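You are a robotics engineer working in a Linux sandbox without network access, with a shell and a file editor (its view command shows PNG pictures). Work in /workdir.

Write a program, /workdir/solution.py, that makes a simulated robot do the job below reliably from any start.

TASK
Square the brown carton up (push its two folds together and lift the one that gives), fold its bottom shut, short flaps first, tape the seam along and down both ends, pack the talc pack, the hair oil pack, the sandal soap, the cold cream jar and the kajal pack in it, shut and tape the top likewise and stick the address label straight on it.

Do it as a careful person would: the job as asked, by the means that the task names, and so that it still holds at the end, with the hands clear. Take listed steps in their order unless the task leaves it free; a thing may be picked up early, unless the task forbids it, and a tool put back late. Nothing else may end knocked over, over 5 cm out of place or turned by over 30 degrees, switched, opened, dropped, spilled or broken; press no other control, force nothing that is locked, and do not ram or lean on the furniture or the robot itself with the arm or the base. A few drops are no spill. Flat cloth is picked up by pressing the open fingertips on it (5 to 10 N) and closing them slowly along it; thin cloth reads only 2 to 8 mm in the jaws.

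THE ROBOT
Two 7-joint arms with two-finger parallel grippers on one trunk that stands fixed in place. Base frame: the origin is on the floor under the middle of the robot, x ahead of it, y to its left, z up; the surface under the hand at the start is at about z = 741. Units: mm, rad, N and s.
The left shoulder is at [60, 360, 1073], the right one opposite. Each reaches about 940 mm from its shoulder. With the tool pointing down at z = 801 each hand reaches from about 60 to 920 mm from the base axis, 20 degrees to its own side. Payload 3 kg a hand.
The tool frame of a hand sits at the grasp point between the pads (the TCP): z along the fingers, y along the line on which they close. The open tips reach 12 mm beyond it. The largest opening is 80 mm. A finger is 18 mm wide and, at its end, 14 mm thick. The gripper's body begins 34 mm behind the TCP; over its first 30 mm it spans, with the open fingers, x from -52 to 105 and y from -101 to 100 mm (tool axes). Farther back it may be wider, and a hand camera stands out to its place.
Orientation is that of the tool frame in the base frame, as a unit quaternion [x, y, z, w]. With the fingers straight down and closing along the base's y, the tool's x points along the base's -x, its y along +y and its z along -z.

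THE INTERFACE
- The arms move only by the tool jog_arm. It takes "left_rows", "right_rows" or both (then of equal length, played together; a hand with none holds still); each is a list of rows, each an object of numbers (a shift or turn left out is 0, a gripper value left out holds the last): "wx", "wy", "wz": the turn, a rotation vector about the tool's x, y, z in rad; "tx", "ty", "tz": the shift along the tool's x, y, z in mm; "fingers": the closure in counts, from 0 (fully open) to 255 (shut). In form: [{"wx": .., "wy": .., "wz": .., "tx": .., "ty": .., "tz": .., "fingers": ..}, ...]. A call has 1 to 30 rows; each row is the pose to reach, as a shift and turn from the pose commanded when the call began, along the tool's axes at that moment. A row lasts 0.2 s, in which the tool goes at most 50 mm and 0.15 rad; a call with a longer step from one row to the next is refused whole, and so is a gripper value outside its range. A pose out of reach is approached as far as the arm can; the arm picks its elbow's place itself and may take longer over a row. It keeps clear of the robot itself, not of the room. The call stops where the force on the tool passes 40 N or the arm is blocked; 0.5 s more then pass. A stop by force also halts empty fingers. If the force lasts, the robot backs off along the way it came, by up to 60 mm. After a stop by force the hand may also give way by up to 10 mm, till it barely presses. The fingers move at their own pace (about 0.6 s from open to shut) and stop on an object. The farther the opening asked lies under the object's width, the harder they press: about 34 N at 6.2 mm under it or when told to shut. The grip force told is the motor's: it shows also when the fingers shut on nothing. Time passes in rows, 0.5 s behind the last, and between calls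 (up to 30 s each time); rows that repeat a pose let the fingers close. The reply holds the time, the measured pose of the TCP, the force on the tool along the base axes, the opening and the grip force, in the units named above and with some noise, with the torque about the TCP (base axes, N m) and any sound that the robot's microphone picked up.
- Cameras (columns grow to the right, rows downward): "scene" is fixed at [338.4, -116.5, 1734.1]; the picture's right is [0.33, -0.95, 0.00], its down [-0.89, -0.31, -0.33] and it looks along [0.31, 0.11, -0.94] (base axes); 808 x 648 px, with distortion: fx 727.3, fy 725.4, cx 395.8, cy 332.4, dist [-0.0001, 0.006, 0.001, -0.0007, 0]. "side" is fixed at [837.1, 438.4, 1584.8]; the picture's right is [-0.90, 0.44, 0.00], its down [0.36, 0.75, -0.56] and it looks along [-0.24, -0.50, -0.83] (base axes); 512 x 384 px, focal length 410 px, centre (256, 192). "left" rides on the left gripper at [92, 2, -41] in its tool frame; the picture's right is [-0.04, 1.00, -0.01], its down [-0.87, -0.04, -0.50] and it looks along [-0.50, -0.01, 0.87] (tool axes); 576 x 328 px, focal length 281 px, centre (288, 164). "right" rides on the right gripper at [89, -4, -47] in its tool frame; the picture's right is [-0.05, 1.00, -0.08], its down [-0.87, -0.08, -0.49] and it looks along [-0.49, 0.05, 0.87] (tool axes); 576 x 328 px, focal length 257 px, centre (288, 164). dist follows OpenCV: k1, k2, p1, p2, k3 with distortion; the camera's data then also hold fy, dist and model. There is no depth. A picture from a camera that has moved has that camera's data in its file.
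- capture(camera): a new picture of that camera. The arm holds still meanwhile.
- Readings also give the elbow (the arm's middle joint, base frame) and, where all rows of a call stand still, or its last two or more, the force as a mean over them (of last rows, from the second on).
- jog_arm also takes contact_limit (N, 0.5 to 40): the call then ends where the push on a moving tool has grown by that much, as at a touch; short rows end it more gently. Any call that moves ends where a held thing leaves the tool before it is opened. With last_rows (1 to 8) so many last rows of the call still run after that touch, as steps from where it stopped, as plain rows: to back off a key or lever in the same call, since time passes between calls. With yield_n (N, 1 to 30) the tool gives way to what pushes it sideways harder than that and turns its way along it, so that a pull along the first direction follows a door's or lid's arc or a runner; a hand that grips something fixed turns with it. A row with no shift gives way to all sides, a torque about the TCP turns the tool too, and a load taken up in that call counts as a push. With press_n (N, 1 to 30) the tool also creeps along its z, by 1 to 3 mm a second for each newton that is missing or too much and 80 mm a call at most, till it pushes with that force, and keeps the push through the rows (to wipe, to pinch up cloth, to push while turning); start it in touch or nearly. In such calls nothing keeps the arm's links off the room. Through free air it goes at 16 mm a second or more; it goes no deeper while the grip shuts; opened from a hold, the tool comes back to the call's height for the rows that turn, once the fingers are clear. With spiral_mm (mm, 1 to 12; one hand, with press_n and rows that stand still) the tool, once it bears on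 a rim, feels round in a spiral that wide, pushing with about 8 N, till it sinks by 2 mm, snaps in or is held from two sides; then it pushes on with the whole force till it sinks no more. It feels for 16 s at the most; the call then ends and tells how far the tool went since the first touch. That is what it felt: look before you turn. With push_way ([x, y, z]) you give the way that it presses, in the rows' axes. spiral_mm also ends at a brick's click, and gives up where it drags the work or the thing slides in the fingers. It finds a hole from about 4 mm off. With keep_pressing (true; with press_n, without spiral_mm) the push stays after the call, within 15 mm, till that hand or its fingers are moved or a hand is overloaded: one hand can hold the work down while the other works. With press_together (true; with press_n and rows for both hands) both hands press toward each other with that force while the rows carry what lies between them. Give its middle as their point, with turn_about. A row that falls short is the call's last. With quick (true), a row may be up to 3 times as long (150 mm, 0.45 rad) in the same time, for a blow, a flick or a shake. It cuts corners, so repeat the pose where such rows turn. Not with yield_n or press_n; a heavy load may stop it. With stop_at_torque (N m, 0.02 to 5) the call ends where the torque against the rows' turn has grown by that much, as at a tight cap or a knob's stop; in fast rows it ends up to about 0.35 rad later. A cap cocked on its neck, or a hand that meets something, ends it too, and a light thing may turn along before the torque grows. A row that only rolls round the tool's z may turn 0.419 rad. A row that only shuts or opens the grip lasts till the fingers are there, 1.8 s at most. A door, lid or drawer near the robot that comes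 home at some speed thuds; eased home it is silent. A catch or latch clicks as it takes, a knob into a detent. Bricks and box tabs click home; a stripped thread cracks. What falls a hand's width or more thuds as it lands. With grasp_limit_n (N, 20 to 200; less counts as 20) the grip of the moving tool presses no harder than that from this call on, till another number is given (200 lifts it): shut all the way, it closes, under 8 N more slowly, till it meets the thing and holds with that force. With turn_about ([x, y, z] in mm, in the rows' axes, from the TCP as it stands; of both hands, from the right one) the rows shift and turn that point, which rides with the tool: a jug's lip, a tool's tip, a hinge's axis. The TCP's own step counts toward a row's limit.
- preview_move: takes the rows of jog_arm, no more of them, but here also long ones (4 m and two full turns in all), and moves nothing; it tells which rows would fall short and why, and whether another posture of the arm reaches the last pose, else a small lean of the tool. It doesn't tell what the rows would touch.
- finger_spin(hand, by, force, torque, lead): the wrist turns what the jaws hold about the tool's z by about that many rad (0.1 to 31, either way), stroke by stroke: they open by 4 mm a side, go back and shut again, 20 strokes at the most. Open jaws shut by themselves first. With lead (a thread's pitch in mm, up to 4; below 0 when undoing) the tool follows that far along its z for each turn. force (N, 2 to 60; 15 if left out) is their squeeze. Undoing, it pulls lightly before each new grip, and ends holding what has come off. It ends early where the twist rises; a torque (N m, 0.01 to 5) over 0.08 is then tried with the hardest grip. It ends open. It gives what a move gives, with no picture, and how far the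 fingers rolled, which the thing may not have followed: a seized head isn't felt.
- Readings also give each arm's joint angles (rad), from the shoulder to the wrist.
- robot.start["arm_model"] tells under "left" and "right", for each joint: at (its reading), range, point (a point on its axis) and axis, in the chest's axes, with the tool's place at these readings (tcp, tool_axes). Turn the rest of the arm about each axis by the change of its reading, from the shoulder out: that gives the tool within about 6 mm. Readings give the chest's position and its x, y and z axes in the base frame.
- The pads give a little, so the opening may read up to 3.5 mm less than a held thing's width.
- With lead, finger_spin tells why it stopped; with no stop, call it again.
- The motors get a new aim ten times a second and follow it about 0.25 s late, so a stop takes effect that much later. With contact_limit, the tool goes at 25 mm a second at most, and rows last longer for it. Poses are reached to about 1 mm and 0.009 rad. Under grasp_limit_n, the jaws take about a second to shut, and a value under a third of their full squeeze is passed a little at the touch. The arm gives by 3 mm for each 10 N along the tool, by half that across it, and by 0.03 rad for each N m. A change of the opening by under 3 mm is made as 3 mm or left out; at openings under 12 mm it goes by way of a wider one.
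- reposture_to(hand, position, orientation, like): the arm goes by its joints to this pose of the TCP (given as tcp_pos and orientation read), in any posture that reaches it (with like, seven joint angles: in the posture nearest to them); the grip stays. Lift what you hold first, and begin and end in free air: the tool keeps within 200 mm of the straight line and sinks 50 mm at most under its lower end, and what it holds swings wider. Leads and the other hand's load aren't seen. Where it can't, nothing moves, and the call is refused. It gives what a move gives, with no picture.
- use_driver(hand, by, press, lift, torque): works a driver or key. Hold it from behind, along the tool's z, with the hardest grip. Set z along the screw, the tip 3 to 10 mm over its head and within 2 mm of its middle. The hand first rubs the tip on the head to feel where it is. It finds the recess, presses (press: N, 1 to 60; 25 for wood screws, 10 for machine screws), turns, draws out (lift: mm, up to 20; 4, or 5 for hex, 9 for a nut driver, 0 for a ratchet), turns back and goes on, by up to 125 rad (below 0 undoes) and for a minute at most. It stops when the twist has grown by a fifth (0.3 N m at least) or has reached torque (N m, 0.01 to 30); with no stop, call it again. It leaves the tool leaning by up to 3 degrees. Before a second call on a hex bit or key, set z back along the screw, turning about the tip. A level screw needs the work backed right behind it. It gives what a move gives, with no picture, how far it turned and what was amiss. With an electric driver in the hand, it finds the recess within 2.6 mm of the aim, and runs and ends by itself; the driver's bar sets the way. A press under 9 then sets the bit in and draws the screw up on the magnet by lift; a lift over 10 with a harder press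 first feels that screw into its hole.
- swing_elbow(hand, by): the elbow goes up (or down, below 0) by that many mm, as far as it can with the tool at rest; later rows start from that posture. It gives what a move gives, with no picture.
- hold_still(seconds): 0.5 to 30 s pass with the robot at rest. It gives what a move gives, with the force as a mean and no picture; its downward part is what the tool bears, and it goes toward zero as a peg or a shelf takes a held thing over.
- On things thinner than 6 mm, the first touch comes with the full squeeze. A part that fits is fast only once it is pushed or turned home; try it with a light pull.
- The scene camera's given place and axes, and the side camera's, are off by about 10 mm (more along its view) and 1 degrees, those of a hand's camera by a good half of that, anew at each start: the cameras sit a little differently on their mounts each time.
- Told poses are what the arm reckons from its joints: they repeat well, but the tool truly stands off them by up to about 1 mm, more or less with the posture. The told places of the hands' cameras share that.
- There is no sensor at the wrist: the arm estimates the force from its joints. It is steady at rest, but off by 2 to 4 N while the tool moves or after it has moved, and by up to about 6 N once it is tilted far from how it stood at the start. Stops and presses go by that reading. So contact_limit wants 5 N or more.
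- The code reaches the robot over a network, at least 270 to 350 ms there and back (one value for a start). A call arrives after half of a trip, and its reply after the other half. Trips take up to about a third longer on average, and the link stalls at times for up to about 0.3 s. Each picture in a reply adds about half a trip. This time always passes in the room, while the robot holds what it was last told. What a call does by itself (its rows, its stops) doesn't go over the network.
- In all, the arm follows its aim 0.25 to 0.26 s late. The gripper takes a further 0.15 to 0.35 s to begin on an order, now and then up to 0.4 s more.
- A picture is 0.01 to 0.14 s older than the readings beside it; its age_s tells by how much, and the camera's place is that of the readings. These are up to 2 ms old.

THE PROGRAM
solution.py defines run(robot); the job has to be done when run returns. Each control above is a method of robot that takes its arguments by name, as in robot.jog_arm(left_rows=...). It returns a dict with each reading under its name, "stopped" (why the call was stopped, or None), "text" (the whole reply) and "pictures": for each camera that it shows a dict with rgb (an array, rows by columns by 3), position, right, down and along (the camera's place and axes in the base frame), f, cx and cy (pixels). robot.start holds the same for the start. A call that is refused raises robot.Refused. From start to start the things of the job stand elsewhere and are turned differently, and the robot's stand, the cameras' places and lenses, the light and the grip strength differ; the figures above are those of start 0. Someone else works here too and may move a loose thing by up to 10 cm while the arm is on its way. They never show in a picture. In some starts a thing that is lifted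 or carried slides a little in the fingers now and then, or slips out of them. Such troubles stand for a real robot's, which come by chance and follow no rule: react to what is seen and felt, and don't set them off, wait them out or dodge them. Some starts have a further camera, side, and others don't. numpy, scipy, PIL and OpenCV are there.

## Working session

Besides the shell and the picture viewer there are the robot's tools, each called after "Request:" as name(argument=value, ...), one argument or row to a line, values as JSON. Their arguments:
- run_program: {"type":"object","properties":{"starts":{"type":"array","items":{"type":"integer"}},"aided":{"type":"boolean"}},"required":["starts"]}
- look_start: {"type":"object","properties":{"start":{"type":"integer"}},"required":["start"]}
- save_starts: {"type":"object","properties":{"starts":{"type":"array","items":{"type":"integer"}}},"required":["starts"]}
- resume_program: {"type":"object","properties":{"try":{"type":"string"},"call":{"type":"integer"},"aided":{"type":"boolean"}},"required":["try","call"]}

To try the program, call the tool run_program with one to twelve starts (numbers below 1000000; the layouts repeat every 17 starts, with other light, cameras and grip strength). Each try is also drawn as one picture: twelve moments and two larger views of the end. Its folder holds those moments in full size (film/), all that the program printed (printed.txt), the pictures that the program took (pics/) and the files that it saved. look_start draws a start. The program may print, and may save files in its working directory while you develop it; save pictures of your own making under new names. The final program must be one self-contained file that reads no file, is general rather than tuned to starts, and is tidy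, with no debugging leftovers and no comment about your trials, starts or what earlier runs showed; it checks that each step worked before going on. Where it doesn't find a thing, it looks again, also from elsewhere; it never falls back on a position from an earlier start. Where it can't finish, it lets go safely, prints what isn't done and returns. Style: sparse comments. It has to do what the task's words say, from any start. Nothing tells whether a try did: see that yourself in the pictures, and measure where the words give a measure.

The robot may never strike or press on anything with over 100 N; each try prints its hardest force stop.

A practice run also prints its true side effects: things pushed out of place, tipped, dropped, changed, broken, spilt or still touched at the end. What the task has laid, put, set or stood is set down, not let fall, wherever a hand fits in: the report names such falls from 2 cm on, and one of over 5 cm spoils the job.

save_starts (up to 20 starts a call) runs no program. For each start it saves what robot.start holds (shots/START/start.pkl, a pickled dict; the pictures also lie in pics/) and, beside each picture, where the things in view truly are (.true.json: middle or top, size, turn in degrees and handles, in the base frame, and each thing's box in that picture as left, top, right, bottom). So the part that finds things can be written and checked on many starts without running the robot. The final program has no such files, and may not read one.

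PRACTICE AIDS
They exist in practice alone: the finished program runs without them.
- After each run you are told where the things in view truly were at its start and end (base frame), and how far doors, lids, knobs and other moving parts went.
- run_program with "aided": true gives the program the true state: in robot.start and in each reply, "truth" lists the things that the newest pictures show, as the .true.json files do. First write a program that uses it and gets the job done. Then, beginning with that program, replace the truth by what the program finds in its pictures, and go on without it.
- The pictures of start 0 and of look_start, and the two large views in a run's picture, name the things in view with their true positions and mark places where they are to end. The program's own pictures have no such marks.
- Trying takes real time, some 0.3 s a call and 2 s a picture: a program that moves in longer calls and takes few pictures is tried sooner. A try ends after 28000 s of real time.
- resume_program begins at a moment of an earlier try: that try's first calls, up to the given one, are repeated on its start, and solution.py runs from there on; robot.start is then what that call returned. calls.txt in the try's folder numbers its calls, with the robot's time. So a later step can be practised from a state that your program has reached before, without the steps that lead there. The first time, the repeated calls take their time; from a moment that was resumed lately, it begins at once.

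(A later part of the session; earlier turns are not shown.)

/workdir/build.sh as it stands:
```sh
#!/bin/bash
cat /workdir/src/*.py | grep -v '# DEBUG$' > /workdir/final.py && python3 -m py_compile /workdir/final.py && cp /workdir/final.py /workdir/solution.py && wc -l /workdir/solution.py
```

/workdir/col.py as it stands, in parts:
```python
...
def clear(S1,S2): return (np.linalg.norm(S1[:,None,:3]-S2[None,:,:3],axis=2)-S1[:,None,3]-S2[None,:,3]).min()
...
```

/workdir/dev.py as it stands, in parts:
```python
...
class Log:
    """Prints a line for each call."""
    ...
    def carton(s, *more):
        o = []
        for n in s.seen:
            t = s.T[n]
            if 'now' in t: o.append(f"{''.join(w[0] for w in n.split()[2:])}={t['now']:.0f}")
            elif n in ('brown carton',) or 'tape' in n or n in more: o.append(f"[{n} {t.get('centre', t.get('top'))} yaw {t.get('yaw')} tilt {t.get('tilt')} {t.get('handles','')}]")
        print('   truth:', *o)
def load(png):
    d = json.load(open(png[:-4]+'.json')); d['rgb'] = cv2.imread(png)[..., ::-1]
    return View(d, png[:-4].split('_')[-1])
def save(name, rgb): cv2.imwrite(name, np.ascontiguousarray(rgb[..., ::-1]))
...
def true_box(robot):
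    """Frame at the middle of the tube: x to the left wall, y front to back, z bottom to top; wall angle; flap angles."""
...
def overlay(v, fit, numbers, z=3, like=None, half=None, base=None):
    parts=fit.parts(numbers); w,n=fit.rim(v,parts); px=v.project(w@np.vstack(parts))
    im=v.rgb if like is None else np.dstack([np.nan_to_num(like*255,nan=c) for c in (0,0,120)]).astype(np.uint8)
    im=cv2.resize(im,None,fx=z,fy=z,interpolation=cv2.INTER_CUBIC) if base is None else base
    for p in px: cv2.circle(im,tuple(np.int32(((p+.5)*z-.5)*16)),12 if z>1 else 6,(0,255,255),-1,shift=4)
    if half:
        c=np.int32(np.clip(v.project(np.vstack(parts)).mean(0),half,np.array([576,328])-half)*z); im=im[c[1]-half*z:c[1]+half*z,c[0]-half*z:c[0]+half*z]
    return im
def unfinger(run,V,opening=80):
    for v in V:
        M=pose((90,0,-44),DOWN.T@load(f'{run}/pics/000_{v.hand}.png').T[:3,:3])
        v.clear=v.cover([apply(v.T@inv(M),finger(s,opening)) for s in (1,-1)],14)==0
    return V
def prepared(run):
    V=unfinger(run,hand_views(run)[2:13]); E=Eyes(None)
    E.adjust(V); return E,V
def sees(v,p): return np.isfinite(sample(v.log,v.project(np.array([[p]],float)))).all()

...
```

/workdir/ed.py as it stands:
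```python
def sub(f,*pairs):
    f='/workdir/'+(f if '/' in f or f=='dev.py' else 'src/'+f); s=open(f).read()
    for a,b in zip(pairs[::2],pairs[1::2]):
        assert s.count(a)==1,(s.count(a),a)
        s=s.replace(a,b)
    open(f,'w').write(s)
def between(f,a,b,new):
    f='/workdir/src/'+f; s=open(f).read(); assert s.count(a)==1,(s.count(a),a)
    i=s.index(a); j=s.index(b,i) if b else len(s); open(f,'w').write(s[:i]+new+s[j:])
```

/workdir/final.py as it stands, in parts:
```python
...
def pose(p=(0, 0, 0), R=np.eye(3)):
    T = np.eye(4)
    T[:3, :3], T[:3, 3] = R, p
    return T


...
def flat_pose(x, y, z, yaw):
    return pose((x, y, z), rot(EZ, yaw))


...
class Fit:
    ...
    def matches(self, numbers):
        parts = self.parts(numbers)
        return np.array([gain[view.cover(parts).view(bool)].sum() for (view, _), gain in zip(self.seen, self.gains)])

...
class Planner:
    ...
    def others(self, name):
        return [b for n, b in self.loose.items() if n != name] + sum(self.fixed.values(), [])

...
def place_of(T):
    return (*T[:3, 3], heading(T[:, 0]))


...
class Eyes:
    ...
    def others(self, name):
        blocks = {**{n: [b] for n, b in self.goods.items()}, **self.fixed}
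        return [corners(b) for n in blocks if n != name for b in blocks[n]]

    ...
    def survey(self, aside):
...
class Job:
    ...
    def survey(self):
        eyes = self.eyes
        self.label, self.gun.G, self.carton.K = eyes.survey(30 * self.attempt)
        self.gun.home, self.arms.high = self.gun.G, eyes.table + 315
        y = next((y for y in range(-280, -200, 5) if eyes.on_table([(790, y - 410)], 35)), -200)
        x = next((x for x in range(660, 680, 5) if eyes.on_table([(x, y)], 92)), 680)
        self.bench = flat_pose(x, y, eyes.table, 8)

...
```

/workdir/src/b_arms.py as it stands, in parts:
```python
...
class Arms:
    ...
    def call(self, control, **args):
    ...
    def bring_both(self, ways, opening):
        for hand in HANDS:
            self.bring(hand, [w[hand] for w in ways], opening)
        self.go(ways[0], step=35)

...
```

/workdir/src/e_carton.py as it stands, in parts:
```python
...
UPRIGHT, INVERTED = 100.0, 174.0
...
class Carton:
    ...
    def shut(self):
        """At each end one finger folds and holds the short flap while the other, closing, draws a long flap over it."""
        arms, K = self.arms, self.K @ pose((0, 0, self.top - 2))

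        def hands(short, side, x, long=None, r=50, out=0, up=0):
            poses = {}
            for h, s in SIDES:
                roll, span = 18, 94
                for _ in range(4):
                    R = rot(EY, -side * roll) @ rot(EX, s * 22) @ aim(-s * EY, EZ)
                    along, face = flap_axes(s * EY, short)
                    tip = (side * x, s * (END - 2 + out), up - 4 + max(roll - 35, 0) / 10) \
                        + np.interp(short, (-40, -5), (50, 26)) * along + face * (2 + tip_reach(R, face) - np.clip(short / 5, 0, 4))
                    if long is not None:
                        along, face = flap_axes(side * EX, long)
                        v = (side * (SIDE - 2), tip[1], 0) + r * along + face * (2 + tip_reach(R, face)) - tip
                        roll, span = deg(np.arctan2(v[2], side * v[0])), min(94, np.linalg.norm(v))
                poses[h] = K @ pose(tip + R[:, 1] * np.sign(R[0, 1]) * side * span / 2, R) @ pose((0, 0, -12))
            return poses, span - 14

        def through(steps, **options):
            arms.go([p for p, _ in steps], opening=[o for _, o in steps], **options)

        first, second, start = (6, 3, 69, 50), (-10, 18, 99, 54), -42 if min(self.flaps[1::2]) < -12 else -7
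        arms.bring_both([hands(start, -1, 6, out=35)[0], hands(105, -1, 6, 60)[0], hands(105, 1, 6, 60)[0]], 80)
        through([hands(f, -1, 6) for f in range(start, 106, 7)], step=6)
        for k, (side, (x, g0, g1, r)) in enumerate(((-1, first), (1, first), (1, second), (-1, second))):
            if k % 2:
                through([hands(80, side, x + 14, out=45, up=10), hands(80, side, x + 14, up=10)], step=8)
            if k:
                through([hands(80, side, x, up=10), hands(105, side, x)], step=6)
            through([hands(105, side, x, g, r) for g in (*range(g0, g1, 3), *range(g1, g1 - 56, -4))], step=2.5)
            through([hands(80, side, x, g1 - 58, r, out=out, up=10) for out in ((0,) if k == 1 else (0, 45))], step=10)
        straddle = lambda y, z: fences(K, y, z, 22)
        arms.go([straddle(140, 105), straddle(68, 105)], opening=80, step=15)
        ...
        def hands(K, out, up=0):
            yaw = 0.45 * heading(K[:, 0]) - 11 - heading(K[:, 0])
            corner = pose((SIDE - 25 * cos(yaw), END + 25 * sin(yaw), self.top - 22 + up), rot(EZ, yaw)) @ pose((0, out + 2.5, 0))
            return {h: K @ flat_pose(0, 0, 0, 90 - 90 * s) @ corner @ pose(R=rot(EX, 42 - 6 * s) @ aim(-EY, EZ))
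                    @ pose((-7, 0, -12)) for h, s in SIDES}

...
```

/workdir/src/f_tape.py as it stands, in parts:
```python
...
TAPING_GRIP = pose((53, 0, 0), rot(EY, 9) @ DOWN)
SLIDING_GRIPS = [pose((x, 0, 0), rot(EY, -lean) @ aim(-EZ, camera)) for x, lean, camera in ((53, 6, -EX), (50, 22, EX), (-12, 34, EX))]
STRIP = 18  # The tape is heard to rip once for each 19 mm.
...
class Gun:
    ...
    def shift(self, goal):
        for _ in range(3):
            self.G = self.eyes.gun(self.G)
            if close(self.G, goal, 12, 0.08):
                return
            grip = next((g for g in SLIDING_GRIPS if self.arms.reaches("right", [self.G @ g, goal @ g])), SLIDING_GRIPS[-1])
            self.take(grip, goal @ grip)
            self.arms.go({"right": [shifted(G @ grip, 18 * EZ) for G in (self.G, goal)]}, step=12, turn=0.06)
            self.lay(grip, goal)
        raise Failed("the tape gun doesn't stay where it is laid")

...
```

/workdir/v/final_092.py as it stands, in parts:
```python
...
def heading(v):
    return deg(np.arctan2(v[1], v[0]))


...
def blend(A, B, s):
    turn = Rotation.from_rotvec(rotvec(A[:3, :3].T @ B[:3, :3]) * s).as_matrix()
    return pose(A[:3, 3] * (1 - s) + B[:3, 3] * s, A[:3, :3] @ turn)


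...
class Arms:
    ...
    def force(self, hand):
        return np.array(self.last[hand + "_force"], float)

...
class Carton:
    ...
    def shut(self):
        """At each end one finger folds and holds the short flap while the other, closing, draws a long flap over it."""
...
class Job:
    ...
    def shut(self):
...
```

```bash
cd /workdir && python3 - <<'E'
from ed import *
sub('f_tape.py','''[pose((x, 0, 0), rot(EY, -lean) @ aim(-EZ, camera)) for x, lean, camera in ((53, 6, -EX), (50, 22, EX), (-12, 34, EX))]''',
'''[pose((x, 0, 0), rot(EX, roll) @ rot(EY, -lean) @ DOWN) for roll in (0, -13, 13) for x, lean in ((53, 6), (20, 22))]''','SLIDING_GRIPS[-1])','SLIDING_GRIPS[0])')
E
cat > exp/v309.py <<'E'
import sys; sys.path.insert(0,'/workdir')
from dev import *
run='runs/092_start309'; E,V=prepared(run); acc=E.accept
def accept(w,fits,least):
    print(w,*[(f[0].round(),round(f[1],2)) for f in sorted(fits,key=lambda f:-f[1])[:2]]); return acc(w,fits,0)
E.accept=accept; E.look_round=lambda a=0:V; E.adjust=lambda v:None
L,G,F=E.survey(0)
k=E.goods[KAJAL]; fit=Fit(V,KAJAL,pack_shape,E.others(KAJAL)); n=np.array([*place_of(k.T),*k.size])
S=[(v,l) for v,l in fit.seen if sees(v,k.T[:3,3])]; print(fit.matches(n).round())
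top=np.vstack([np.hstack([overlay(v,fit,n,2,l if u else None,48) for v,l in S][:6]) for u in (0,1)])
W=[load(f'{run}/pics/{f}.png') for f in ('161_left','164_right')]
for v in W: v.T=v.T@E.offset[v.hand]; v.log=v.log-E.tone[v.hand]; v.colours=E.colours[v.hand]
W=unfinger(run,W); E.goods.clear(); E.fixed.pop('gun')
K,m=E.carton(W,flat_pose(660,-280,E.table,8),standing_shape,(174,0,0,0,0,0),(0,1.5,12,12,12,12))
fit=Fit(W,'card',standing_shape); bot=np.hstack([overlay(v,fit,np.array([*place_of(K),*m]),1) for v in W])
save('v/a.png',np.vstack([np.pad(top,((0,0),(0,1152-top.shape[1]),(0,0))),bot]))
E
python3 exp/v309.py | tail -3
```

```text
flat carton (array([ 682., -252.,  747.,   -9.,    0.]), np.float32(0.93))
[  34.   89.  344.  468. 1135.    0.  178.  208.  643.  168.    0.]
carton (array([ 657., -281.,  747.,    8.,  174.,   -0.,    1.,    1.,    0.,    3.]), np.float32(0.94))
```

View /workdir/v/a.png

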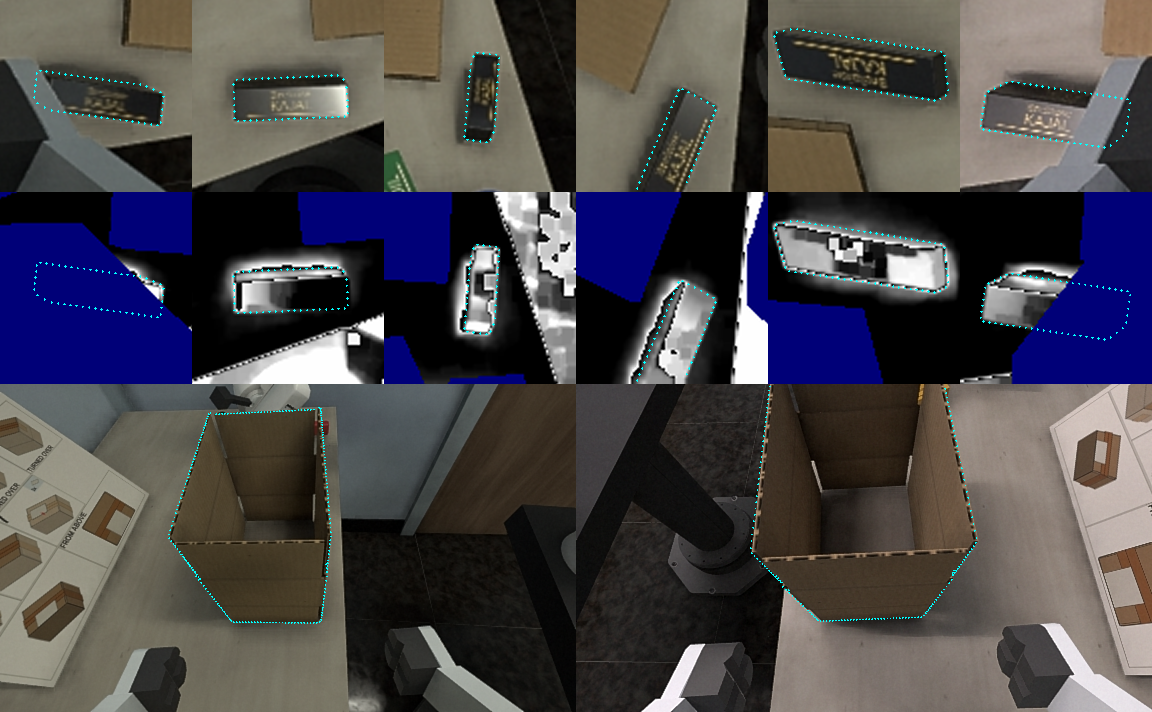

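```bash
cd /workdir; cat > solution.py <<'E'
import sys; sys.path.insert(0,'/workdir')
from dev import *
def run(robot):
    robot=Log(robot,2); J=Job(robot); A=J.arms; A.high=747+315; C=J.carton; C.K=flat_pose(657,-281,747,8); C.flaps=np.array([1,1,0,3.])
    go=A.go; n=[0]
    def fine(ways,**k):
        if isinstance(ways,list) and np.ndim(k.get('opening')):
            for w,o in list(zip(ways,k['opening']))[:6]:
                for u in (.5,1):
                    go({h:blend(A.cmd[h],w[h],u) for h in w},**{**k,'opening':o}); B,a,fl=true_box(robot); print(A.force('left'),A.force('right'),B[:3,3],round(heading(B[:,0]),1),round(a,1),fl.get('lb'),fl.get('rb'))
            raise Failed
        go(ways,**k)
    A.go=fine
    try: C.shut()
    except Failed: pass
E
```

```text
(no output)
```

Request:
resume_program(
  try="092_start309",
  call=134,
  aided=true,
)

```text
start 309: the program ran to its end; ended at 324 s after 15 calls; force stops 0; side effects: parcel left bottom is still touched; parcel right bottom is still touched; picture: runs/094_start309/film.png
truly, at the start (base frame, mm): brown carton middle [694.0, -178.0, 748.0], turned -99.0 degrees; talc pack middle [885.0, -43.0, 761.0], turned 102.0 degrees; brown carton inside top [652.0, -172.0, 825.0], turned -99.0 degrees; hair oil pack middle [642.0, 95.0, 764.0], turned -75.0 degrees; sandal soap middle [745.0, 52.0, 760.0], turned 32.0 degrees; cold cream jar middle [572.0, 109.0, 763.0], turned -142.0 degrees; kajal pack middle [554.0, -25.0, 756.0], turned -102.0 degrees; address label middle [851.0, 180.0, 822.0], turned -93.0 degrees; brown carton back bottom flap middle [586.0, -313.0, 757.0], turned to 0.0 degrees (shut 90.0, open 0.0); brown carton front bottom flap middle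 [609.0, -165.0, 748.0], turned to 0.0 degrees (shut 90.0, open 0.0); brown carton back wall middle [671.0, -326.0, 757.0], turned to 178.0 degrees (shut 90.0, open 0.0); brown carton left bottom flap middle [618.0, -131.0, 755.0], turned to 0.0 degrees (shut 90.0, open 0.0); brown carton left wall middle [699.0, -144.0, 755.0], turned to 2.0 degrees (shut 90.0, open 0.0); brown carton back top flap middle [756.0, -340.0, 757.0], turned to 0.0 degrees (shut 90.0, open 0.0); brown carton front top flap middle [779.0, -192.0, 748.0], turned to 0.0 degrees (shut 90.0, open 0.0); brown carton left top flap middle [781.0, -156.0, 755.0], turned to 0.0 degrees (shut 90.0, open 0.0)
truly, at the end (base frame, mm): brown carton middle [582.0, -290.0, 871.0], turned -82.0 degrees; talc pack middle [556.0, 200.0, 761.0], turned 0.0 degrees; brown carton inside top [658.0, -279.0, 913.0], turned -82.0 degrees; hair oil pack middle [642.0, 95.0, 764.0], turned -75.0 degrees; sandal soap middle [745.0, 52.0, 760.0], turned 32.0 degrees; cold cream jar middle [572.0, 109.0, 763.0], turned -142.0 degrees; kajal pack middle [560.0, 0.0, 756.0], turned -180.0 degrees; address label middle [851.0, 180.0, 822.0], turned -93.0 degrees; brown carton left bottom flap middle [644.0, -183.0, 951.0], turned to 20.1 degrees (shut 90.0, open 0.0); brown carton right bottom flap middle [672.0, -379.0, 951.0], turned to 19.6 degrees (shut 90.0, open 0.0); brown carton left wall middle [642.0, -170.0, 871.0], turned to 88.7 degrees (shut 90.0, open 0.0); brown carton right wall middle [674.0, -392.0, 871.0], turned to 88.7 degrees (shut 90.0, open 0.0); brown carton front bottom flap middle [582.0, -290.0, 957.0], turned to 0.0 degrees (shut 90.0, open 0.0); brown carton back bottom flap middle [734.0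, -271.0, 957.0], turned to 0.0 degrees (shut 90.0, open 0.0); brown carton right top flap middle [674.0, -392.0, 788.0], turned to -0.0 degrees (shut 90.0, open 0.0); brown carton left top flap middle [642.0, -170.0, 788.0], turned to 0.0 degrees (shut 90.0, open 0.0)
truly, parts that move: brown carton back bottom flap turns from 90 (shut) to 0 (open) degrees: 0 at the start, 0 to 0 on the way, 0 at the end; brown carton front bottom flap turns from 90 (shut) to 0 (open) degrees: 0 at the start, 0 to 0 on the way, 0 at the end; brown carton back wall turns from 90 (shut) to 0 (open) degrees: 178 at the start, 47.9 to 178 on the way, 90.7 at the end; brown carton left bottom flap turns from 90 (shut) to 0 (open) degrees: 0 at the start, 0 to 20.1 on the way, 20.1 at the end; brown carton left wall turns from 90 (shut) to 0 (open) degrees: 2 at the start, 2 to 132.1 on the way, 88.7 at the end; brown carton back top flap turns from 90 (shut) to 0 (open) degrees: 0 at the start, 0 to 0 on the way, 0 at the end; brown carton front top flap turns from 90 (shut) to 0 (open) degrees: 0 at the start, 0 to 0.1 on the way, 0.1 at the end; brown carton left top flap turns from 90 (shut) to 0 (open) degrees: 0 at the start, 0 to 0 on the way, 0 at the end
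[-1.7  0.6 -0.6] [-0.8  2.1 -0.2] [ 658.  -281.   870.7] 97.8 89.3 0 0
[-1.1  4.1 -2. ] [-0.6  0.4 -0.2] [ 658.  -281.   870.7] 97.8 89.3 0 0
[-0.8  1.7 -0.9] [-0.9  1.1 -0.4] [ 658.  -281.   870.7] 97.8 89.3 0 0
[-0.2  2.2 -1.7] [-1.5  1.6  0.8] [ 658.  -281.   870.7] 97.8 89.3 0 0
[-0.6  3.3 -1.8] [-0.5  0.7  0.9] [ 657.7 -281.2  870.7] 98.0 89.0 2 2
[-1.3  4.2 -0.8] [-0.5  0.   0.5] [ 658.  -280.9  870.7] 98.1 88.8 5 5
[-0.2  5.1  0.4] [-1.  -1.6  1.8] [ 658.  -280.8  870.8] 98.2 88.7 8 8
[-1.   5.4  2. ] [-1.5 -3.4  1.9] [ 658.  -280.8  870.7] 98.2 88.7 11 10
[-2.1  6.9  1.5] [-1.4 -4.3  2.3] [ 658.  -280.8  870.7] 98.3 88.7 14 13
[-2.   9.   2.1] [-0.8 -4.8  2.3] [ 658.  -280.8  870.7] 98.2 88.7 17 16
[-2.7  9.2  1.5] [-0.2 -3.9  2.7] [ 658.  -280.9  870.7] 98.2 88.7 18 17
[-2.4  9.7  3.4] [-0.9 -3.7  3.7] [ 658.  -280.8  870.8] 98.2 88.7 20 20
```

```bash
cd /workdir && python3 - <<'E'
from ed import *
sub('e_carton.py','''                    R = rot(EY, -side * roll) @ rot(EX, s * 22) @ aim(-s * EY, EZ)
''','''                    R = rot(EY, -side * roll) @ rot(EX, s * np.clip(short, flattest, 22)) @ aim(-s * EY, EZ)
''','''        arms, K = self.arms, self.K @ pose((0, 0, self.top - 2))

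''','''        arms, K = self.arms, self.K @ pose((0, 0, self.top - 2))
        flattest = 6 if self.top == INVERTED else 22  # The empty carton spins away unless the fingertips meet it squarely.

''')
E
cat > solution.py <<'E'
import sys; sys.path.insert(0,'/workdir')
from dev import *
def run(robot):
    robot=Log(robot,2); J=Job(robot); A=J.arms; A.high=747+315; C=J.carton
    go=A.go; n=[0]
    def show(w): B,a,fl=true_box(robot); print(w,A.force('left'),A.force('right'),B[:3,3],round(heading(B[:,0]),1),round(a,1),fl.get('lb'),fl.get('rb')); return B
    def fine(ways,**k):
        if isinstance(ways,list) and np.ndim(k.get('opening')):
            go(ways[:N],**{**k,'opening':80}); show('in'); go(ways[:N][::-1],**{**k,'opening':80})
            raise Failed
        go(ways,**k)
    A.go=fine; A.call('capture',camera='scene')
    for top,e,N in ((174,3,3),(174,-3,3),(174.01,-3,3),(174.01,3,3),(174,-3,12)):
        B=show(f'{top} {e}'); C.top=top; C.K=flat_pose(*B[:2,3],747,heading(B[:,0])-90+e); C.flaps=np.zeros(4)
        try: C.shut()
        except Failed as x: print(x,end='')
E
```

```text
(no output)
```

Request:
resume_program(
  try="092_start309",
  call=134,
  aided=true,
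)

```text
start 309: the program ran to its end; ended at 366 s after 34 calls; force stops 0; side effects: none; picture: runs/095_start309/film.png
truly, at the start (base frame, mm): brown carton middle [694.0, -178.0, 748.0], turned -99.0 degrees; talc pack middle [885.0, -43.0, 761.0], turned 102.0 degrees; brown carton inside top [652.0, -172.0, 825.0], turned -99.0 degrees; hair oil pack middle [642.0, 95.0, 764.0], turned -75.0 degrees; sandal soap middle [745.0, 52.0, 760.0], turned 32.0 degrees; cold cream jar middle [572.0, 109.0, 763.0], turned -142.0 degrees; kajal pack middle [554.0, -25.0, 756.0], turned -102.0 degrees; address label middle [851.0, 180.0, 822.0], turned -93.0 degrees; brown carton back bottom flap middle [586.0, -313.0, 757.0], turned to 0.0 degrees (shut 90.0, open 0.0); brown carton front bottom flap middle [609.0, -165.0, 748.0], turned to 0.0 degrees (shut 90.0, open 0.0); brown carton back wall middle [671.0, -326.0, 757.0], turned to 178.0 degrees (shut 90.0, open 0.0); brown carton left bottom flap middle [618.0, -131.0, 755.0], turned to 0.0 degrees (shut 90.0, open 0.0); brown carton left wall middle [699.0, -144.0, 755.0], turned to 2.0 degrees (shut 90.0, open 0.0); brown carton back top flap middle [756.0, -340.0, 757.0], turned to 0.0 degrees (shut 90.0, open 0.0); brown carton front top flap middle [779.0, -192.0, 748.0], turned to 0.0 degrees (shut 90.0, open 0.0); brown carton left top flap middle [781.0, -156.0, 755.0], turned to 0.0 degrees (shut 90.0, open 0.0)
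truly, at the end (base frame, mm): brown carton middle [588.0, -281.0, 871.0], turned -63.0 degrees; talc pack middle [556.0, 200.0, 761.0], turned 0.0 degrees; brown carton inside top [656.0, -246.0, 913.0], turned -63.0 degrees; hair oil pack middle [642.0, 95.0, 764.0], turned -75.0 degrees; sandal soap middle [745.0, 52.0, 760.0], turned 32.0 degrees; cold cream jar middle [572.0, 109.0, 763.0], turned -142.0 degrees; kajal pack middle [560.0, 0.0, 756.0], turned -180.0 degrees; address label middle [851.0, 180.0, 822.0], turned -93.0 degrees; brown carton left bottom flap middle [614.0, -192.0, 953.0], turned to 2.4 degrees (shut 90.0, open 0.0); brown carton right bottom flap middle [714.0, -389.0, 953.0], turned to 1.5 degrees (shut 90.0, open 0.0); brown carton left wall middle [614.0, -191.0, 871.0], turned to 55.0 degrees (shut 90.0, open 0.0); brown carton front bottom flap middle [588.0, -282.0, 957.0], turned to -0.8 degrees (shut 90.0, open 0.0); brown carton right wall middle [714.0, -390.0, 871.0], turned to 55.0 degrees (shut 90.0, open 0.0); brown carton back bottom flap middle [741.0, -299.0, 957.0], turned to -1.4 degrees (shut 90.0, open 0.0); brown carton left top flap middle [614.0, -191.0, 788.0], turned to 0.0 degrees (shut 90.0, open 0.0); brown carton back wall middle [740.0, -300.0, 871.0], turned to 125.0 degrees (shut 90.0, open 0.0)
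truly, parts that move: brown carton back bottom flap turns from 90 (shut) to 0 (open) degrees: 0 at the start, -5.5 to 0 on the way, -1.4 at the end; brown carton front bottom flap turns from 90 (shut) to 0 (open) degrees: 0 at the start, -5.4 to 0.6 on the way, -0.8 at the end; brown carton back wall turns from 90 (shut) to 0 (open) degrees: 178 at the start, 90.7 to 178 on the way, 125 at the end; brown carton left bottom flap turns from 90 (shut) to 0 (open) degrees: 0 at the start, 0 to 12.9 on the way, 2.4 at the end; brown carton left wall turns from 90 (shut) to 0 (open) degrees: 2 at the start, 2 to 89.4 on the way, 55 at the end; brown carton back top flap turns from 90 (shut) to 0 (open) degrees: 0 at the start, 0 to 0 on the way, 0 at the end; brown carton front top flap turns from 90 (shut) to 0 (open) degrees: 0 at the start, 0 to 0 on the way, 0 at the end; brown carton left top flap turns from 90 (shut) to 0 (open) degrees: 0 at the start, 0 to 0 on the way, 0 at the end
174 3 [-0.4  0.4 -0.3] [-0.6  1.8  1.3] [ 657.9 -281.   870.9] 97.8 89.3 0 0
in [-1.8  2.8 -0.7] [-0.7  0.1 -0.8] [ 657.1 -281.5  870.9] 98.2 89.4 6 5
174 -3 [ 0.   0.1 -2.6] [-2.1  2.9  0.6] [ 656.7 -281.4  870.7] 98.5 88.6 1 1
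in [-0.9  5.1 -2. ] [-1.2 -0.9  1.9] [ 658.  -281.7  870.9] 98.4 82.8 5 5
174.01 -3 [-0.5  1.4 -1.9] [-1.4  4.2  2.2] [ 656.2 -281.5  870.7] 98.9 82.0 1 1
in [-2.3  5.2 -2.3] [ 0.2 -2.5  0.2] [ 652.5 -282.5  870.7] 101.3 81.0 3 4
174.01 3 [-2.2  1.1 -2. ] [-2.8  1.5  2.1] [ 652.  -281.9  870.7] 101.5 80.8 1 1
in [-3.5  4.   0. ] [ 1.1 -1.7 -0.6] [ 645.3 -284.   870.8] 104.9 82.5 5 6
174 -3 [-0.1  0.4 -1. ] [-2.   3.8  0. ] [ 645.  -283.   870.7] 105.2 82.5 1 1
in [-5.  10.2  3.5] [  3.2 -10.3  13.7] [ 670.7 -289.5  870.9] 117.7 55.6 13 13
```

```bash
cd /workdir && python3 - <<'E'
from ed import *
sub('e_carton.py','np.clip(short, flattest, 22)','22','''        flattest = 6 if self.top == INVERTED else 22  # The empty carton spins away unless the fingertips meet it squarely.
''','','''                roll, span = 18, 94
''','''                roll, span = 18 * (x != middle), 94
''','''        first, second, start = (6, 3, 69, 50), (-10, 18, 99, 54), -42 if min(self.flaps[1::2]) < -12 else -7
        arms.bring_both([hands(start, -1, 6, out=35)[0], hands(105, -1, 6, 60)[0], hands(105, 1, 6, 60)[0]], 80)
        through([hands(f, -1, 6) for f in range(start, 106, 7)], step=6)
''','''        first, second, middle, start = (6, 3, 69, 50), (-10, 18, 99, 54), -47, -42 if min(self.flaps[1::2]) < -12 else -14
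        arms.bring_both([hands(start, -1, middle, out=35)[0], hands(105, -1, 6, 60)[0], hands(105, 1, 6, 60)[0]], 80)
        # Both fingers break the short flaps in; under one alone the open carton would skew.
        through([hands(f, -1, middle) for f in (*range(start, 85, 7), 56, 28)], step=4)
        through([hands(28, -1, x, out=6, up=4) for x in (middle, 6)] + [hands(f, -1, 6) for f in range(35, 106, 7)], step=6)
''')
E
cat > solution.py <<'E'
import sys; sys.path.insert(0,'/workdir')
from dev import *
def run(robot):
    robot=Log(robot,2); J=Job(robot); A=J.arms; A.high=747+315; C=J.carton
    go=A.go
    def show(w): B,a,fl=true_box(robot); print(w,A.force('left'),A.force('right'),B[:3,3],round(heading(B[:,0]),1),round(a,1),*[fl.get(k) for k in ('lb','rb','fb','bb')]); return B
    def fine(ways,**k): go(ways,**k); np.ndim(k.get('opening')) and show('')
    A.go=fine; A.call('capture',camera='scene')
    B=show(''); C.K=flat_pose(*B[:2,3],747,heading(B[:,0])-90-3); C.shut()
E
```

```text
(no output)
```

Request:
resume_program(
  try="092_start309",
  call=134,
  aided=true,
)

```text
start 309: the program crashed; ended at 397 s after 26 calls; force stops 1, the hardest at 44 N; side effects: parcel back bottom is still touched; parcel front bottom is still touched; picture: runs/096_start309/film.png
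truly, at the start (base frame, mm): brown carton middle [694.0, -178.0, 748.0], turned -99.0 degrees; talc pack middle [885.0, -43.0, 761.0], turned 102.0 degrees; brown carton inside top [652.0, -172.0, 825.0], turned -99.0 degrees; hair oil pack middle [642.0, 95.0, 764.0], turned -75.0 degrees; sandal soap middle [745.0, 52.0, 760.0], turned 32.0 degrees; cold cream jar middle [572.0, 109.0, 763.0], turned -142.0 degrees; kajal pack middle [554.0, -25.0, 756.0], turned -102.0 degrees; address label middle [851.0, 180.0, 822.0], turned -93.0 degrees; brown carton back bottom flap middle [586.0, -313.0, 757.0], turned to 0.0 degrees (shut 90.0, open 0.0); brown carton front bottom flap middle [609.0, -165.0, 748.0], turned to 0.0 degrees (shut 90.0, open 0.0); brown carton back wall middle [671.0, -326.0, 757.0], turned to 178.0 degrees (shut 90.0, open 0.0); brown carton left bottom flap middle [618.0, -131.0, 755.0], turned to 0.0 degrees (shut 90.0, open 0.0); brown carton left wall middle [699.0, -144.0, 755.0], turned to 2.0 degrees (shut 90.0, open 0.0); brown carton back top flap middle [756.0, -340.0, 757.0], turned to 0.0 degrees (shut 90.0, open 0.0); brown carton front top flap middle [779.0, -192.0, 748.0], turned to 0.0 degrees (shut 90.0, open 0.0); brown carton left top flap middle [781.0, -156.0, 755.0], turned to 0.0 degrees (shut 90.0, open 0.0)
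truly, at the end (base frame, mm): brown carton middle [603.0, -358.0, 870.0], turned -16.0 degrees; talc pack middle [556.0, 200.0, 761.0], turned 0.0 degrees; brown carton inside top [624.0, -288.0, 917.0], turned -16.0 degrees; hair oil pack middle [642.0, 95.0, 764.0], turned -75.0 degrees; sandal soap middle [745.0, 52.0, 760.0], turned 32.0 degrees; cold cream jar middle [572.0, 109.0, 763.0], turned -142.0 degrees; kajal pack middle [560.0, 0.0, 756.0], turned -180.0 degrees; address label middle [851.0, 180.0, 822.0], turned -93.0 degrees; brown carton back bottom flap middle [691.0, -240.0, 966.0], turned to 0.8 degrees (shut 90.0, open 0.0); brown carton front bottom flap middle [606.0, -350.0, 954.0], turned to 22.5 degrees (shut 90.0, open 0.0); brown carton right bottom flap middle [754.0, -335.0, 955.0], turned to -1.4 degrees (shut 90.0, open 0.0); brown carton back wall middle [692.0, -234.0, 879.0], turned to 109.6 degrees (shut 90.0, open 0.0); brown carton left bottom flap middle [537.0, -268.0, 958.0], turned to -5.0 degrees (shut 90.0, open 0.0); brown carton right wall middle [755.0, -328.0, 873.0], turned to 70.4 degrees (shut 90.0, open 0.0); brown carton left wall middle [541.0, -264.0, 876.0], turned to 70.4 degrees (shut 90.0, open 0.0); brown carton back top flap middle [693.0, -228.0, 793.0], turned to -0.0 degrees (shut 90.0, open 0.0)
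truly, parts that move: brown carton back bottom flap turns from 90 (shut) to 0 (open) degrees: 0 at the start, 0 to 0.8 on the way, 0.8 at the end; brown carton front bottom flap turns from 90 (shut) to 0 (open) degrees: 0 at the start, 0 to 24.3 on the way, 22.5 at the end; brown carton back wall turns from 90 (shut) to 0 (open) degrees: 178 at the start, 90.7 to 178 on the way, 109.6 at the end; brown carton left bottom flap turns from 90 (shut) to 0 (open) degrees: 0 at the start, -5.5 to 1.5 on the way, -5 at the end; brown carton left wall turns from 90 (shut) to 0 (open) degrees: 2 at the start, 2 to 89.3 on the way, 70.4 at the end; brown carton back top flap turns from 90 (shut) to 0 (open) degrees: 0 at the start, -0.4 to 0 on the way, -0 at the end; brown carton front top flap turns from 90 (shut) to 0 (open) degrees: 0 at the start, 0 to 0.8 on the way, 0.5 at the end; brown carton left top flap turns from 90 (shut) to 0 (open) degrees: 0 at the start, 0 to 0 on the way, 0 at the end
 [-0.4  0.4 -0.3] [-0.6  1.8  1.3] [ 657.9 -281.   870.9] 97.8 89.3 0 0 0 0
 [-1.   1.3  0. ] [-3.8  2.6  1.7] [ 678.1 -274.1  870.9] 145.4 54.4 2 2 0 0
 [-0.3  2.3  0.5] [-2.4  3.5  0.8] [ 682.8 -288.8  870.8] 144.4 55.0 2 1 0 0
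 [ 0.8 -0.8 -2.3] [-0.3  1.8  0.7] [ 686.3 -290.5  870.8] 144.7 56.3 1 1 0 0
 [-0.1 -0.3 -3.2] [-1.3  2.5  0.5] [ 686.3 -290.5  870.8] 144.7 56.3 1 1 0 0
 [ 0.1  0.9 -0.3] [-3.5  2.8  0. ] [ 690.6 -286.   870.9] 147.5 56.4 1 1 0 0
 [-2.4  0.8  0.3] [-1.3  1.9  1.4] [ 686.  -285.   870.9] 152.9 54.1 2 2 0 0
 [-1.5  1.7  1.6] [-1.3  1.   0.6] [ 682.  -279.2  870.9] 162.3 54.0 1 1 0 0
 [-1.5  0.8  1.2] [-2.7  0.7  1.1] [ 682.6 -279.2  870.9] 162.7 54.4 1 1 0 0
 [-1.6 -0.5 -0.1] [-2.2  2.2 -0.4] [ 682.2 -280.6  870.9] 163.1 54.4 1 1 0 0
 [-1.8  0.7 -0.2] [-2.8  2.9  2.2] [ 645.6 -278.2  870.9] 159.5 55.7 1 1 0 0
 [-0.9 -0.2  0.1] [-1.6  2.7  0.7] [ 645.6 -278.2  870.9] 159.5 55.7 1 1 0 0
 [-1.8  2.8 -1.3] [-2.2  2.4  1.2] [ 645.7 -278.1  870.9] 159.5 55.7 1 1 0 0
 [-0.2  0.   1. ] [-1.9  3.1  0.7] [ 645.5 -276.4  870.9] 159.9 55.7 1 1 0 0
 [-1.3  1.6 -1.3] [-1.4  1.7  0.7] [ 676.1 -284.5  870.9] 159.8 56.7 1 1 0 0
 [-1.9 -0.3 -1.7] [-1.2  2.4  1. ] [ 676.1 -284.5  870.9] 159.8 56.7 1 1 0 0
Traceback (most recent call last):
  File "solution.py", line 9, in run
    B=show(''); C.K=flat_pose(*B[:2,3],747,heading(B[:,0])-90-3); C.shut()
                                                                  ~~~~~~^^
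  File "/workdir/src/e_carton.py", line 173, in shut
    arms.go([straddle(68, 60 * cos(g) + 17) for g in angles], opening=[min(80, 158 - 120 * sin(g)) for g in angles], step=5)
    ~~~~~~~^^^^^^^^^^^^^^^^^^^^^^^^^^^^^^^^^^^^^^^^^^^^^^^^^^^^^^^^^^^^^^^^^^^^^^^^^^^^^^^^^^^^^^^^^^^^^^^^^^^^^^^^^^^^^^^^^
  File "solution.py", line 7, in fine
    def fine(ways,**k): go(ways,**k); np.ndim(k.get('opening')) and show('')
                        ~~^^^^^^^^^^
  File "/workdir/src/b_arms.py", line 117, in go
    raise Failed("a move was stopped: " + why)
dev.Failed: a move was stopped: stopped in row 13 (right hand): the force on the tool passed its limit at 44 N (the readings are from after the stop); the commanded pose is now the measured one
```

```bash
cd /workdir && python3 - <<'E'
from ed import *
sub('e_carton.py','rot(EX, s * 22) @ aim(-s * EY, EZ)\n                    along','rot(EX, s * np.clip(short, flattest, 22)) @ aim(-s * EY, EZ)\n                    along',
'''        arms, K = self.arms, self.K @ pose((0, 0, self.top - 2))
''','''        arms, K, flattest = self.arms, self.K @ pose((0, 0, self.top - 2)), 4 if self.top == INVERTED else 12
''','# Both fingers break the short flaps in; under one alone the open carton would skew.','# First both fingertips meet the short flaps squarely; under one, or a slanted one, the open carton would skew.')
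sub('/workdir/solution.py'[9:].join(['./','']) if 0 else './solution.py',"np.ndim(k.get('opening')) and show('')","np.ndim(k.get('opening')) and len(ways)>4 and show('')")
E
```

```text
(no output)
```

Request:
resume_program(
  try="092_start309",
  call=134,
  aided=true,
)

```text
start 309: the program crashed; ended at 326 s after 7 calls; force stops 1, the hardest at 45 N; side effects: parcel left bottom is still touched; parcel right bottom is still touched; parcel front bottom is still touched; picture: runs/097_start309/film.png
truly, at the start (base frame, mm): brown carton middle [694.0, -178.0, 748.0], turned -99.0 degrees; talc pack middle [885.0, -43.0, 761.0], turned 102.0 degrees; brown carton inside top [652.0, -172.0, 825.0], turned -99.0 degrees; hair oil pack middle [642.0, 95.0, 764.0], turned -75.0 degrees; sandal soap middle [745.0, 52.0, 760.0], turned 32.0 degrees; cold cream jar middle [572.0, 109.0, 763.0], turned -142.0 degrees; kajal pack middle [554.0, -25.0, 756.0], turned -102.0 degrees; address label middle [851.0, 180.0, 822.0], turned -93.0 degrees; brown carton back bottom flap middle [586.0, -313.0, 757.0], turned to 0.0 degrees (shut 90.0, open 0.0); brown carton front bottom flap middle [609.0, -165.0, 748.0], turned to 0.0 degrees (shut 90.0, open 0.0); brown carton back wall middle [671.0, -326.0, 757.0], turned to 178.0 degrees (shut 90.0, open 0.0); brown carton left bottom flap middle [618.0, -131.0, 755.0], turned to 0.0 degrees (shut 90.0, open 0.0); brown carton left wall middle [699.0, -144.0, 755.0], turned to 2.0 degrees (shut 90.0, open 0.0); brown carton back top flap middle [756.0, -340.0, 757.0], turned to 0.0 degrees (shut 90.0, open 0.0); brown carton front top flap middle [779.0, -192.0, 748.0], turned to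 0.0 degrees (shut 90.0, open 0.0); brown carton left top flap middle [781.0, -156.0, 755.0], turned to 0.0 degrees (shut 90.0, open 0.0)
truly, at the end (base frame, mm): brown carton middle [566.0, -279.0, 871.0], turned -82.0 degrees; talc pack middle [556.0, 200.0, 761.0], turned 0.0 degrees; brown carton inside top [642.0, -268.0, 913.0], turned -82.0 degrees; hair oil pack middle [642.0, 95.0, 764.0], turned -75.0 degrees; sandal soap middle [745.0, 52.0, 760.0], turned 32.0 degrees; cold cream jar middle [572.0, 109.0, 763.0], turned -142.0 degrees; kajal pack middle [560.0, 0.0, 756.0], turned -180.0 degrees; address label middle [851.0, 180.0, 822.0], turned -93.0 degrees; brown carton left bottom flap middle [627.0, -194.0, 944.0], turned to 41.3 degrees (shut 90.0, open 0.0); brown carton right bottom flap middle [659.0, -366.0, 945.0], turned to 38.8 degrees (shut 90.0, open 0.0); brown carton left wall middle [628.0, -169.0, 871.0], turned to 81.0 degrees (shut 90.0, open 0.0); brown carton right wall middle [659.0, -390.0, 871.0], turned to 81.0 degrees (shut 90.0, open 0.0); brown carton front bottom flap middle [563.0, -279.0, 957.0], turned to -4.9 degrees (shut 90.0, open 0.0); brown carton back bottom flap middle [723.0, -280.0, 957.0], turned to -4.3 degrees (shut 90.0, open 0.0); brown carton left top flap middle [628.0, -169.0, 788.0], turned to 0.0 degrees (shut 90.0, open 0.0); brown carton right top flap middle [659.0, -390.0, 788.0], turned to -0.0 degrees (shut 90.0, open 0.0)
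truly, parts that move: brown carton back bottom flap turns from 90 (shut) to 0 (open) degrees: 0 at the start, -4.3 to 0 on the way, -4.3 at the end; brown carton front bottom flap turns from 90 (shut) to 0 (open) degrees: 0 at the start, -4.9 to 0 on the way, -4.9 at the end; brown carton back wall turns from 90 (shut) to 0 (open) degrees: 178 at the start, 90.7 to 178 on the way, 94.4 at the end; brown carton left bottom flap turns from 90 (shut) to 0 (open) degrees: 0 at the start, 0 to 59.4 on the way, 41.3 at the end; brown carton left wall turns from 90 (shut) to 0 (open) degrees: 2 at the start, 2 to 89.3 on the way, 81 at the end; brown carton back top flap turns from 90 (shut) to 0 (open) degrees: 0 at the start, 0 to 0 on the way, 0 at the end; brown carton front top flap turns from 90 (shut) to 0 (open) degrees: 0 at the start, 0 to 0 on the way, 0 at the end; brown carton left top flap turns from 90 (shut) to 0 (open) degrees: 0 at the start, 0 to 0 on the way, 0 at the end
 [-0.4  0.4 -0.3] [-0.6  1.8  1.3] [ 657.9 -281.   870.9] 97.8 89.3 0 0 0 0
 [-1.3  2.8 -1.2] [-1.8  0.2  0.3] [ 656.2 -280.9  870.9] 99.4 85.6 35 35 -2 -1
Traceback (most recent call last):
  File "solution.py", line 9, in run
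    B=show(''); C.K=flat_pose(*B[:2,3],747,heading(B[:,0])-90-3); C.shut()
                                                                  ~~~~~~^^
  File "/workdir/src/e_carton.py", line 162, in shut
    through([hands(28, -1, x, out=6, up=4) for x in (middle, 6)] + [hands(f, -1, 6) for f in range(35, 106, 7)], step=6)
    ~~~~~~~^^^^^^^^^^^^^^^^^^^^^^^^^^^^^^^^^^^^^^^^^^^^^^^^^^^^^^^^^^^^^^^^^^^^^^^^^^^^^^^^^^^^^^^^^^^^^^^^^^^^^^^^^^^^^
  File "/workdir/src/e_carton.py", line 156, in through
    arms.go([p for p, _ in steps], opening=[o for _, o in steps], **options)
    ~~~~~~~^^^^^^^^^^^^^^^^^^^^^^^^^^^^^^^^^^^^^^^^^^^^^^^^^^^^^^^^^^^^^^^^^
  File "solution.py", line 7, in fine
    def fine(ways,**k): go(ways,**k); np.ndim(k.get('opening')) and len(ways)>4 and show('')
                        ~~^^^^^^^^^^
  File "/workdir/src/b_arms.py", line 117, in go
    raise Failed("a move was stopped: " + why)
dev.Failed: a move was stopped: stopped in row 23 (right hand): the force on the tool passed its limit at 45 N (the readings are from after the stop); the commanded pose is now the measured one
```

```bash
cd /workdir && python3 - <<'E'
from ed import *
sub('e_carton.py','18 * (x != middle), 94','np.interp(short, (25, 60), (0, 18)), 94')
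between('e_carton.py','        first, second, middle, start','        for k, (side','''        first, second, start = (6, 3, 69, 50), (-10, 18, 99, 54), -42 if min(self.flaps[1::2]) < -12 else -7
        arms.bring_both([hands(start, -1, 6, out=35)[0], hands(105, -1, 6, 60)[0], hands(105, 1, 6, 60)[0]], 80)
        # The fingertips meet the short flaps squarely; slanted they have no grip, and the open carton would spin away.
        through([hands(f, -1, 6) for f in range(start, 106, 7)], step=6)
''')
sub('./solution.py',"-90-3","-90-2")
E
```

```text
(no output)
```

Request:
resume_program(
  try="092_start309",
  call=134,
  aided=true,
)

```text
start 309: the program crashed; ended at 390 s after 24 calls; force stops 1, the hardest at 48 N; side effects: parcel front bottom is still touched; picture: runs/098_start309/film.png
truly, at the start (base frame, mm): brown carton middle [694.0, -178.0, 748.0], turned -99.0 degrees; talc pack middle [885.0, -43.0, 761.0], turned 102.0 degrees; brown carton inside top [652.0, -172.0, 825.0], turned -99.0 degrees; hair oil pack middle [642.0, 95.0, 764.0], turned -75.0 degrees; sandal soap middle [745.0, 52.0, 760.0], turned 32.0 degrees; cold cream jar middle [572.0, 109.0, 763.0], turned -142.0 degrees; kajal pack middle [554.0, -25.0, 756.0], turned -102.0 degrees; address label middle [851.0, 180.0, 822.0], turned -93.0 degrees; brown carton back bottom flap middle [586.0, -313.0, 757.0], turned to 0.0 degrees (shut 90.0, open 0.0); brown carton front bottom flap middle [609.0, -165.0, 748.0], turned to 0.0 degrees (shut 90.0, open 0.0); brown carton back wall middle [671.0, -326.0, 757.0], turned to 178.0 degrees (shut 90.0, open 0.0); brown carton left bottom flap middle [618.0, -131.0, 755.0], turned to 0.0 degrees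 (shut 90.0, open 0.0); brown carton left wall middle [699.0, -144.0, 755.0], turned to 2.0 degrees (shut 90.0, open 0.0); brown carton back top flap middle [756.0, -340.0, 757.0], turned to 0.0 degrees (shut 90.0, open 0.0); brown carton front top flap middle [779.0, -192.0, 748.0], turned to 0.0 degrees (shut 90.0, open 0.0); brown carton left top flap middle [781.0, -156.0, 755.0], turned to 0.0 degrees (shut 90.0, open 0.0)
truly, at the end (base frame, mm): brown carton middle [701.0, -267.0, 871.0], turned -87.0 degrees; talc pack middle [556.0, 200.0, 761.0], turned 0.0 degrees; brown carton inside top [778.0, -264.0, 912.0], turned -87.0 degrees; hair oil pack middle [642.0, 95.0, 764.0], turned -75.0 degrees; sandal soap middle [745.0, 52.0, 760.0], turned 32.0 degrees; cold cream jar middle [572.0, 109.0, 763.0], turned -142.0 degrees; kajal pack middle [560.0, 0.0, 756.0], turned -180.0 degrees; address label middle [851.0, 180.0, 822.0], turned -93.0 degrees; brown carton front bottom flap middle [702.0, -267.0, 957.0], turned to 0.8 degrees (shut 90.0, open 0.0); brown carton right bottom flap middle [784.0, -350.0, 937.0], turned to 55.0 degrees (shut 90.0, open 0.0); brown carton left bottom flap middle [772.0, -174.0, 949.0], turned to 24.9 degrees (shut 90.0, open 0.0); brown carton right wall middle [783.0, -381.0, 870.0], turned to 85.6 degrees (shut 90.0, open 0.0); brown carton left wall middle [772.0, -158.0, 870.0], turned to 85.6 degrees (shut 90.0, open 0.0); brown carton back bottom flap middle [856.0, -271.0, 956.0], turned to -2.0 degrees (shut 90.0, open 0.0); brown carton front top flap middle [700.0, -268.0, 784.0], turned to -0.9 degrees (shut 90.0, open 0.0); brown carton right top flap middle [783.0, -381.0, 788.0], turned to 0.5 degrees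 (shut 90.0, open 0.0)
truly, parts that move: brown carton back bottom flap turns from 90 (shut) to 0 (open) degrees: 0 at the start, -5.6 to 0 on the way, -2 at the end; brown carton front bottom flap turns from 90 (shut) to 0 (open) degrees: 0 at the start, -2.9 to 1.6 on the way, 0.8 at the end; brown carton back wall turns from 90 (shut) to 0 (open) degrees: 178 at the start, 90.7 to 178 on the way, 94.5 at the end; brown carton left bottom flap turns from 90 (shut) to 0 (open) degrees: 0 at the start, 0 to 44 on the way, 24.9 at the end; brown carton left wall turns from 90 (shut) to 0 (open) degrees: 2 at the start, 2 to 89.3 on the way, 85.6 at the end; brown carton back top flap turns from 90 (shut) to 0 (open) degrees: 0 at the start, 0 to 0 on the way, 0 at the end; brown carton front top flap turns from 90 (shut) to 0 (open) degrees: 0 at the start, -6.8 to 2.7 on the way, -0.9 at the end; brown carton left top flap turns from 90 (shut) to 0 (open) degrees: 0 at the start, -1.4 to 0 on the way, -1.2 at the end
 [-0.4  0.4 -0.3] [-0.6  1.8  1.3] [ 657.9 -281.   870.9] 97.8 89.3 0 0 0 0
 [-3.9 16.  23.7] [ 0.3 -1.6  6.9] [ 658.9 -287.9  870.7] 97.7 87.4 44 99 1 -1
 [-0.8 10.9 13.2] [-0.2 -4.8 13.1] [ 705.  -289.3  868.5] 104.0 87.4 36 92 -2 -1
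 [-2.4  6.   4. ] [-1.4 -3.7  2.3] [ 746.3 -281.8  879.2] 113.9 85.3 25 65 1 -5
 [-2.8  6.2  1.1] [-1.5 -2.   1.5] [ 738.8 -296.   878.6] 101.0 86.5 25 62 -2 None
 [-0.4  1.  -2.8] [-2.1  3.3  0.9] [ 777.7 -269.2  870.3] 92.9 85.5 25 55 1 None
Traceback (most recent call last):
  File "solution.py", line 9, in run
    B=show(''); C.K=flat_pose(*B[:2,3],747,heading(B[:,0])-90-2); C.shut()
                                                                  ~~~~~~^^
  File "/workdir/src/e_carton.py", line 172, in shut
    arms.go([straddle(68, 60 * cos(g) + 17) for g in angles], opening=[min(80, 158 - 120 * sin(g)) for g in angles], step=5)
    ~~~~~~~^^^^^^^^^^^^^^^^^^^^^^^^^^^^^^^^^^^^^^^^^^^^^^^^^^^^^^^^^^^^^^^^^^^^^^^^^^^^^^^^^^^^^^^^^^^^^^^^^^^^^^^^^^^^^^^^^
  File "solution.py", line 7, in fine
    def fine(ways,**k): go(ways,**k); np.ndim(k.get('opening')) and len(ways)>4 and show('')
                        ~~^^^^^^^^^^
  File "/workdir/src/b_arms.py", line 117, in go
    raise Failed("a move was stopped: " + why)
dev.Failed: a move was stopped: stopped in row 10 (right hand): the force on the tool passed its limit at 48 N (the readings are from after the stop); the commanded pose is now the measured one
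```

```bash
cd /workdir && python3 - <<'E'
from ed import *
sub('./solution.py',"-90-2","-90-0.5","def fine(ways,**k): go(ways,**k);","""def fine(ways,**k):
        if np.ndim(k.get('opening')) and robot.n<7:
            for i in (4,7,10,13): go(ways[max(i-4,0):i],**{**k,'opening':80}); show(7*i-14)
            ways=ways[13:]
        go(ways,**k);""")
E
```

```text
(no output)
```

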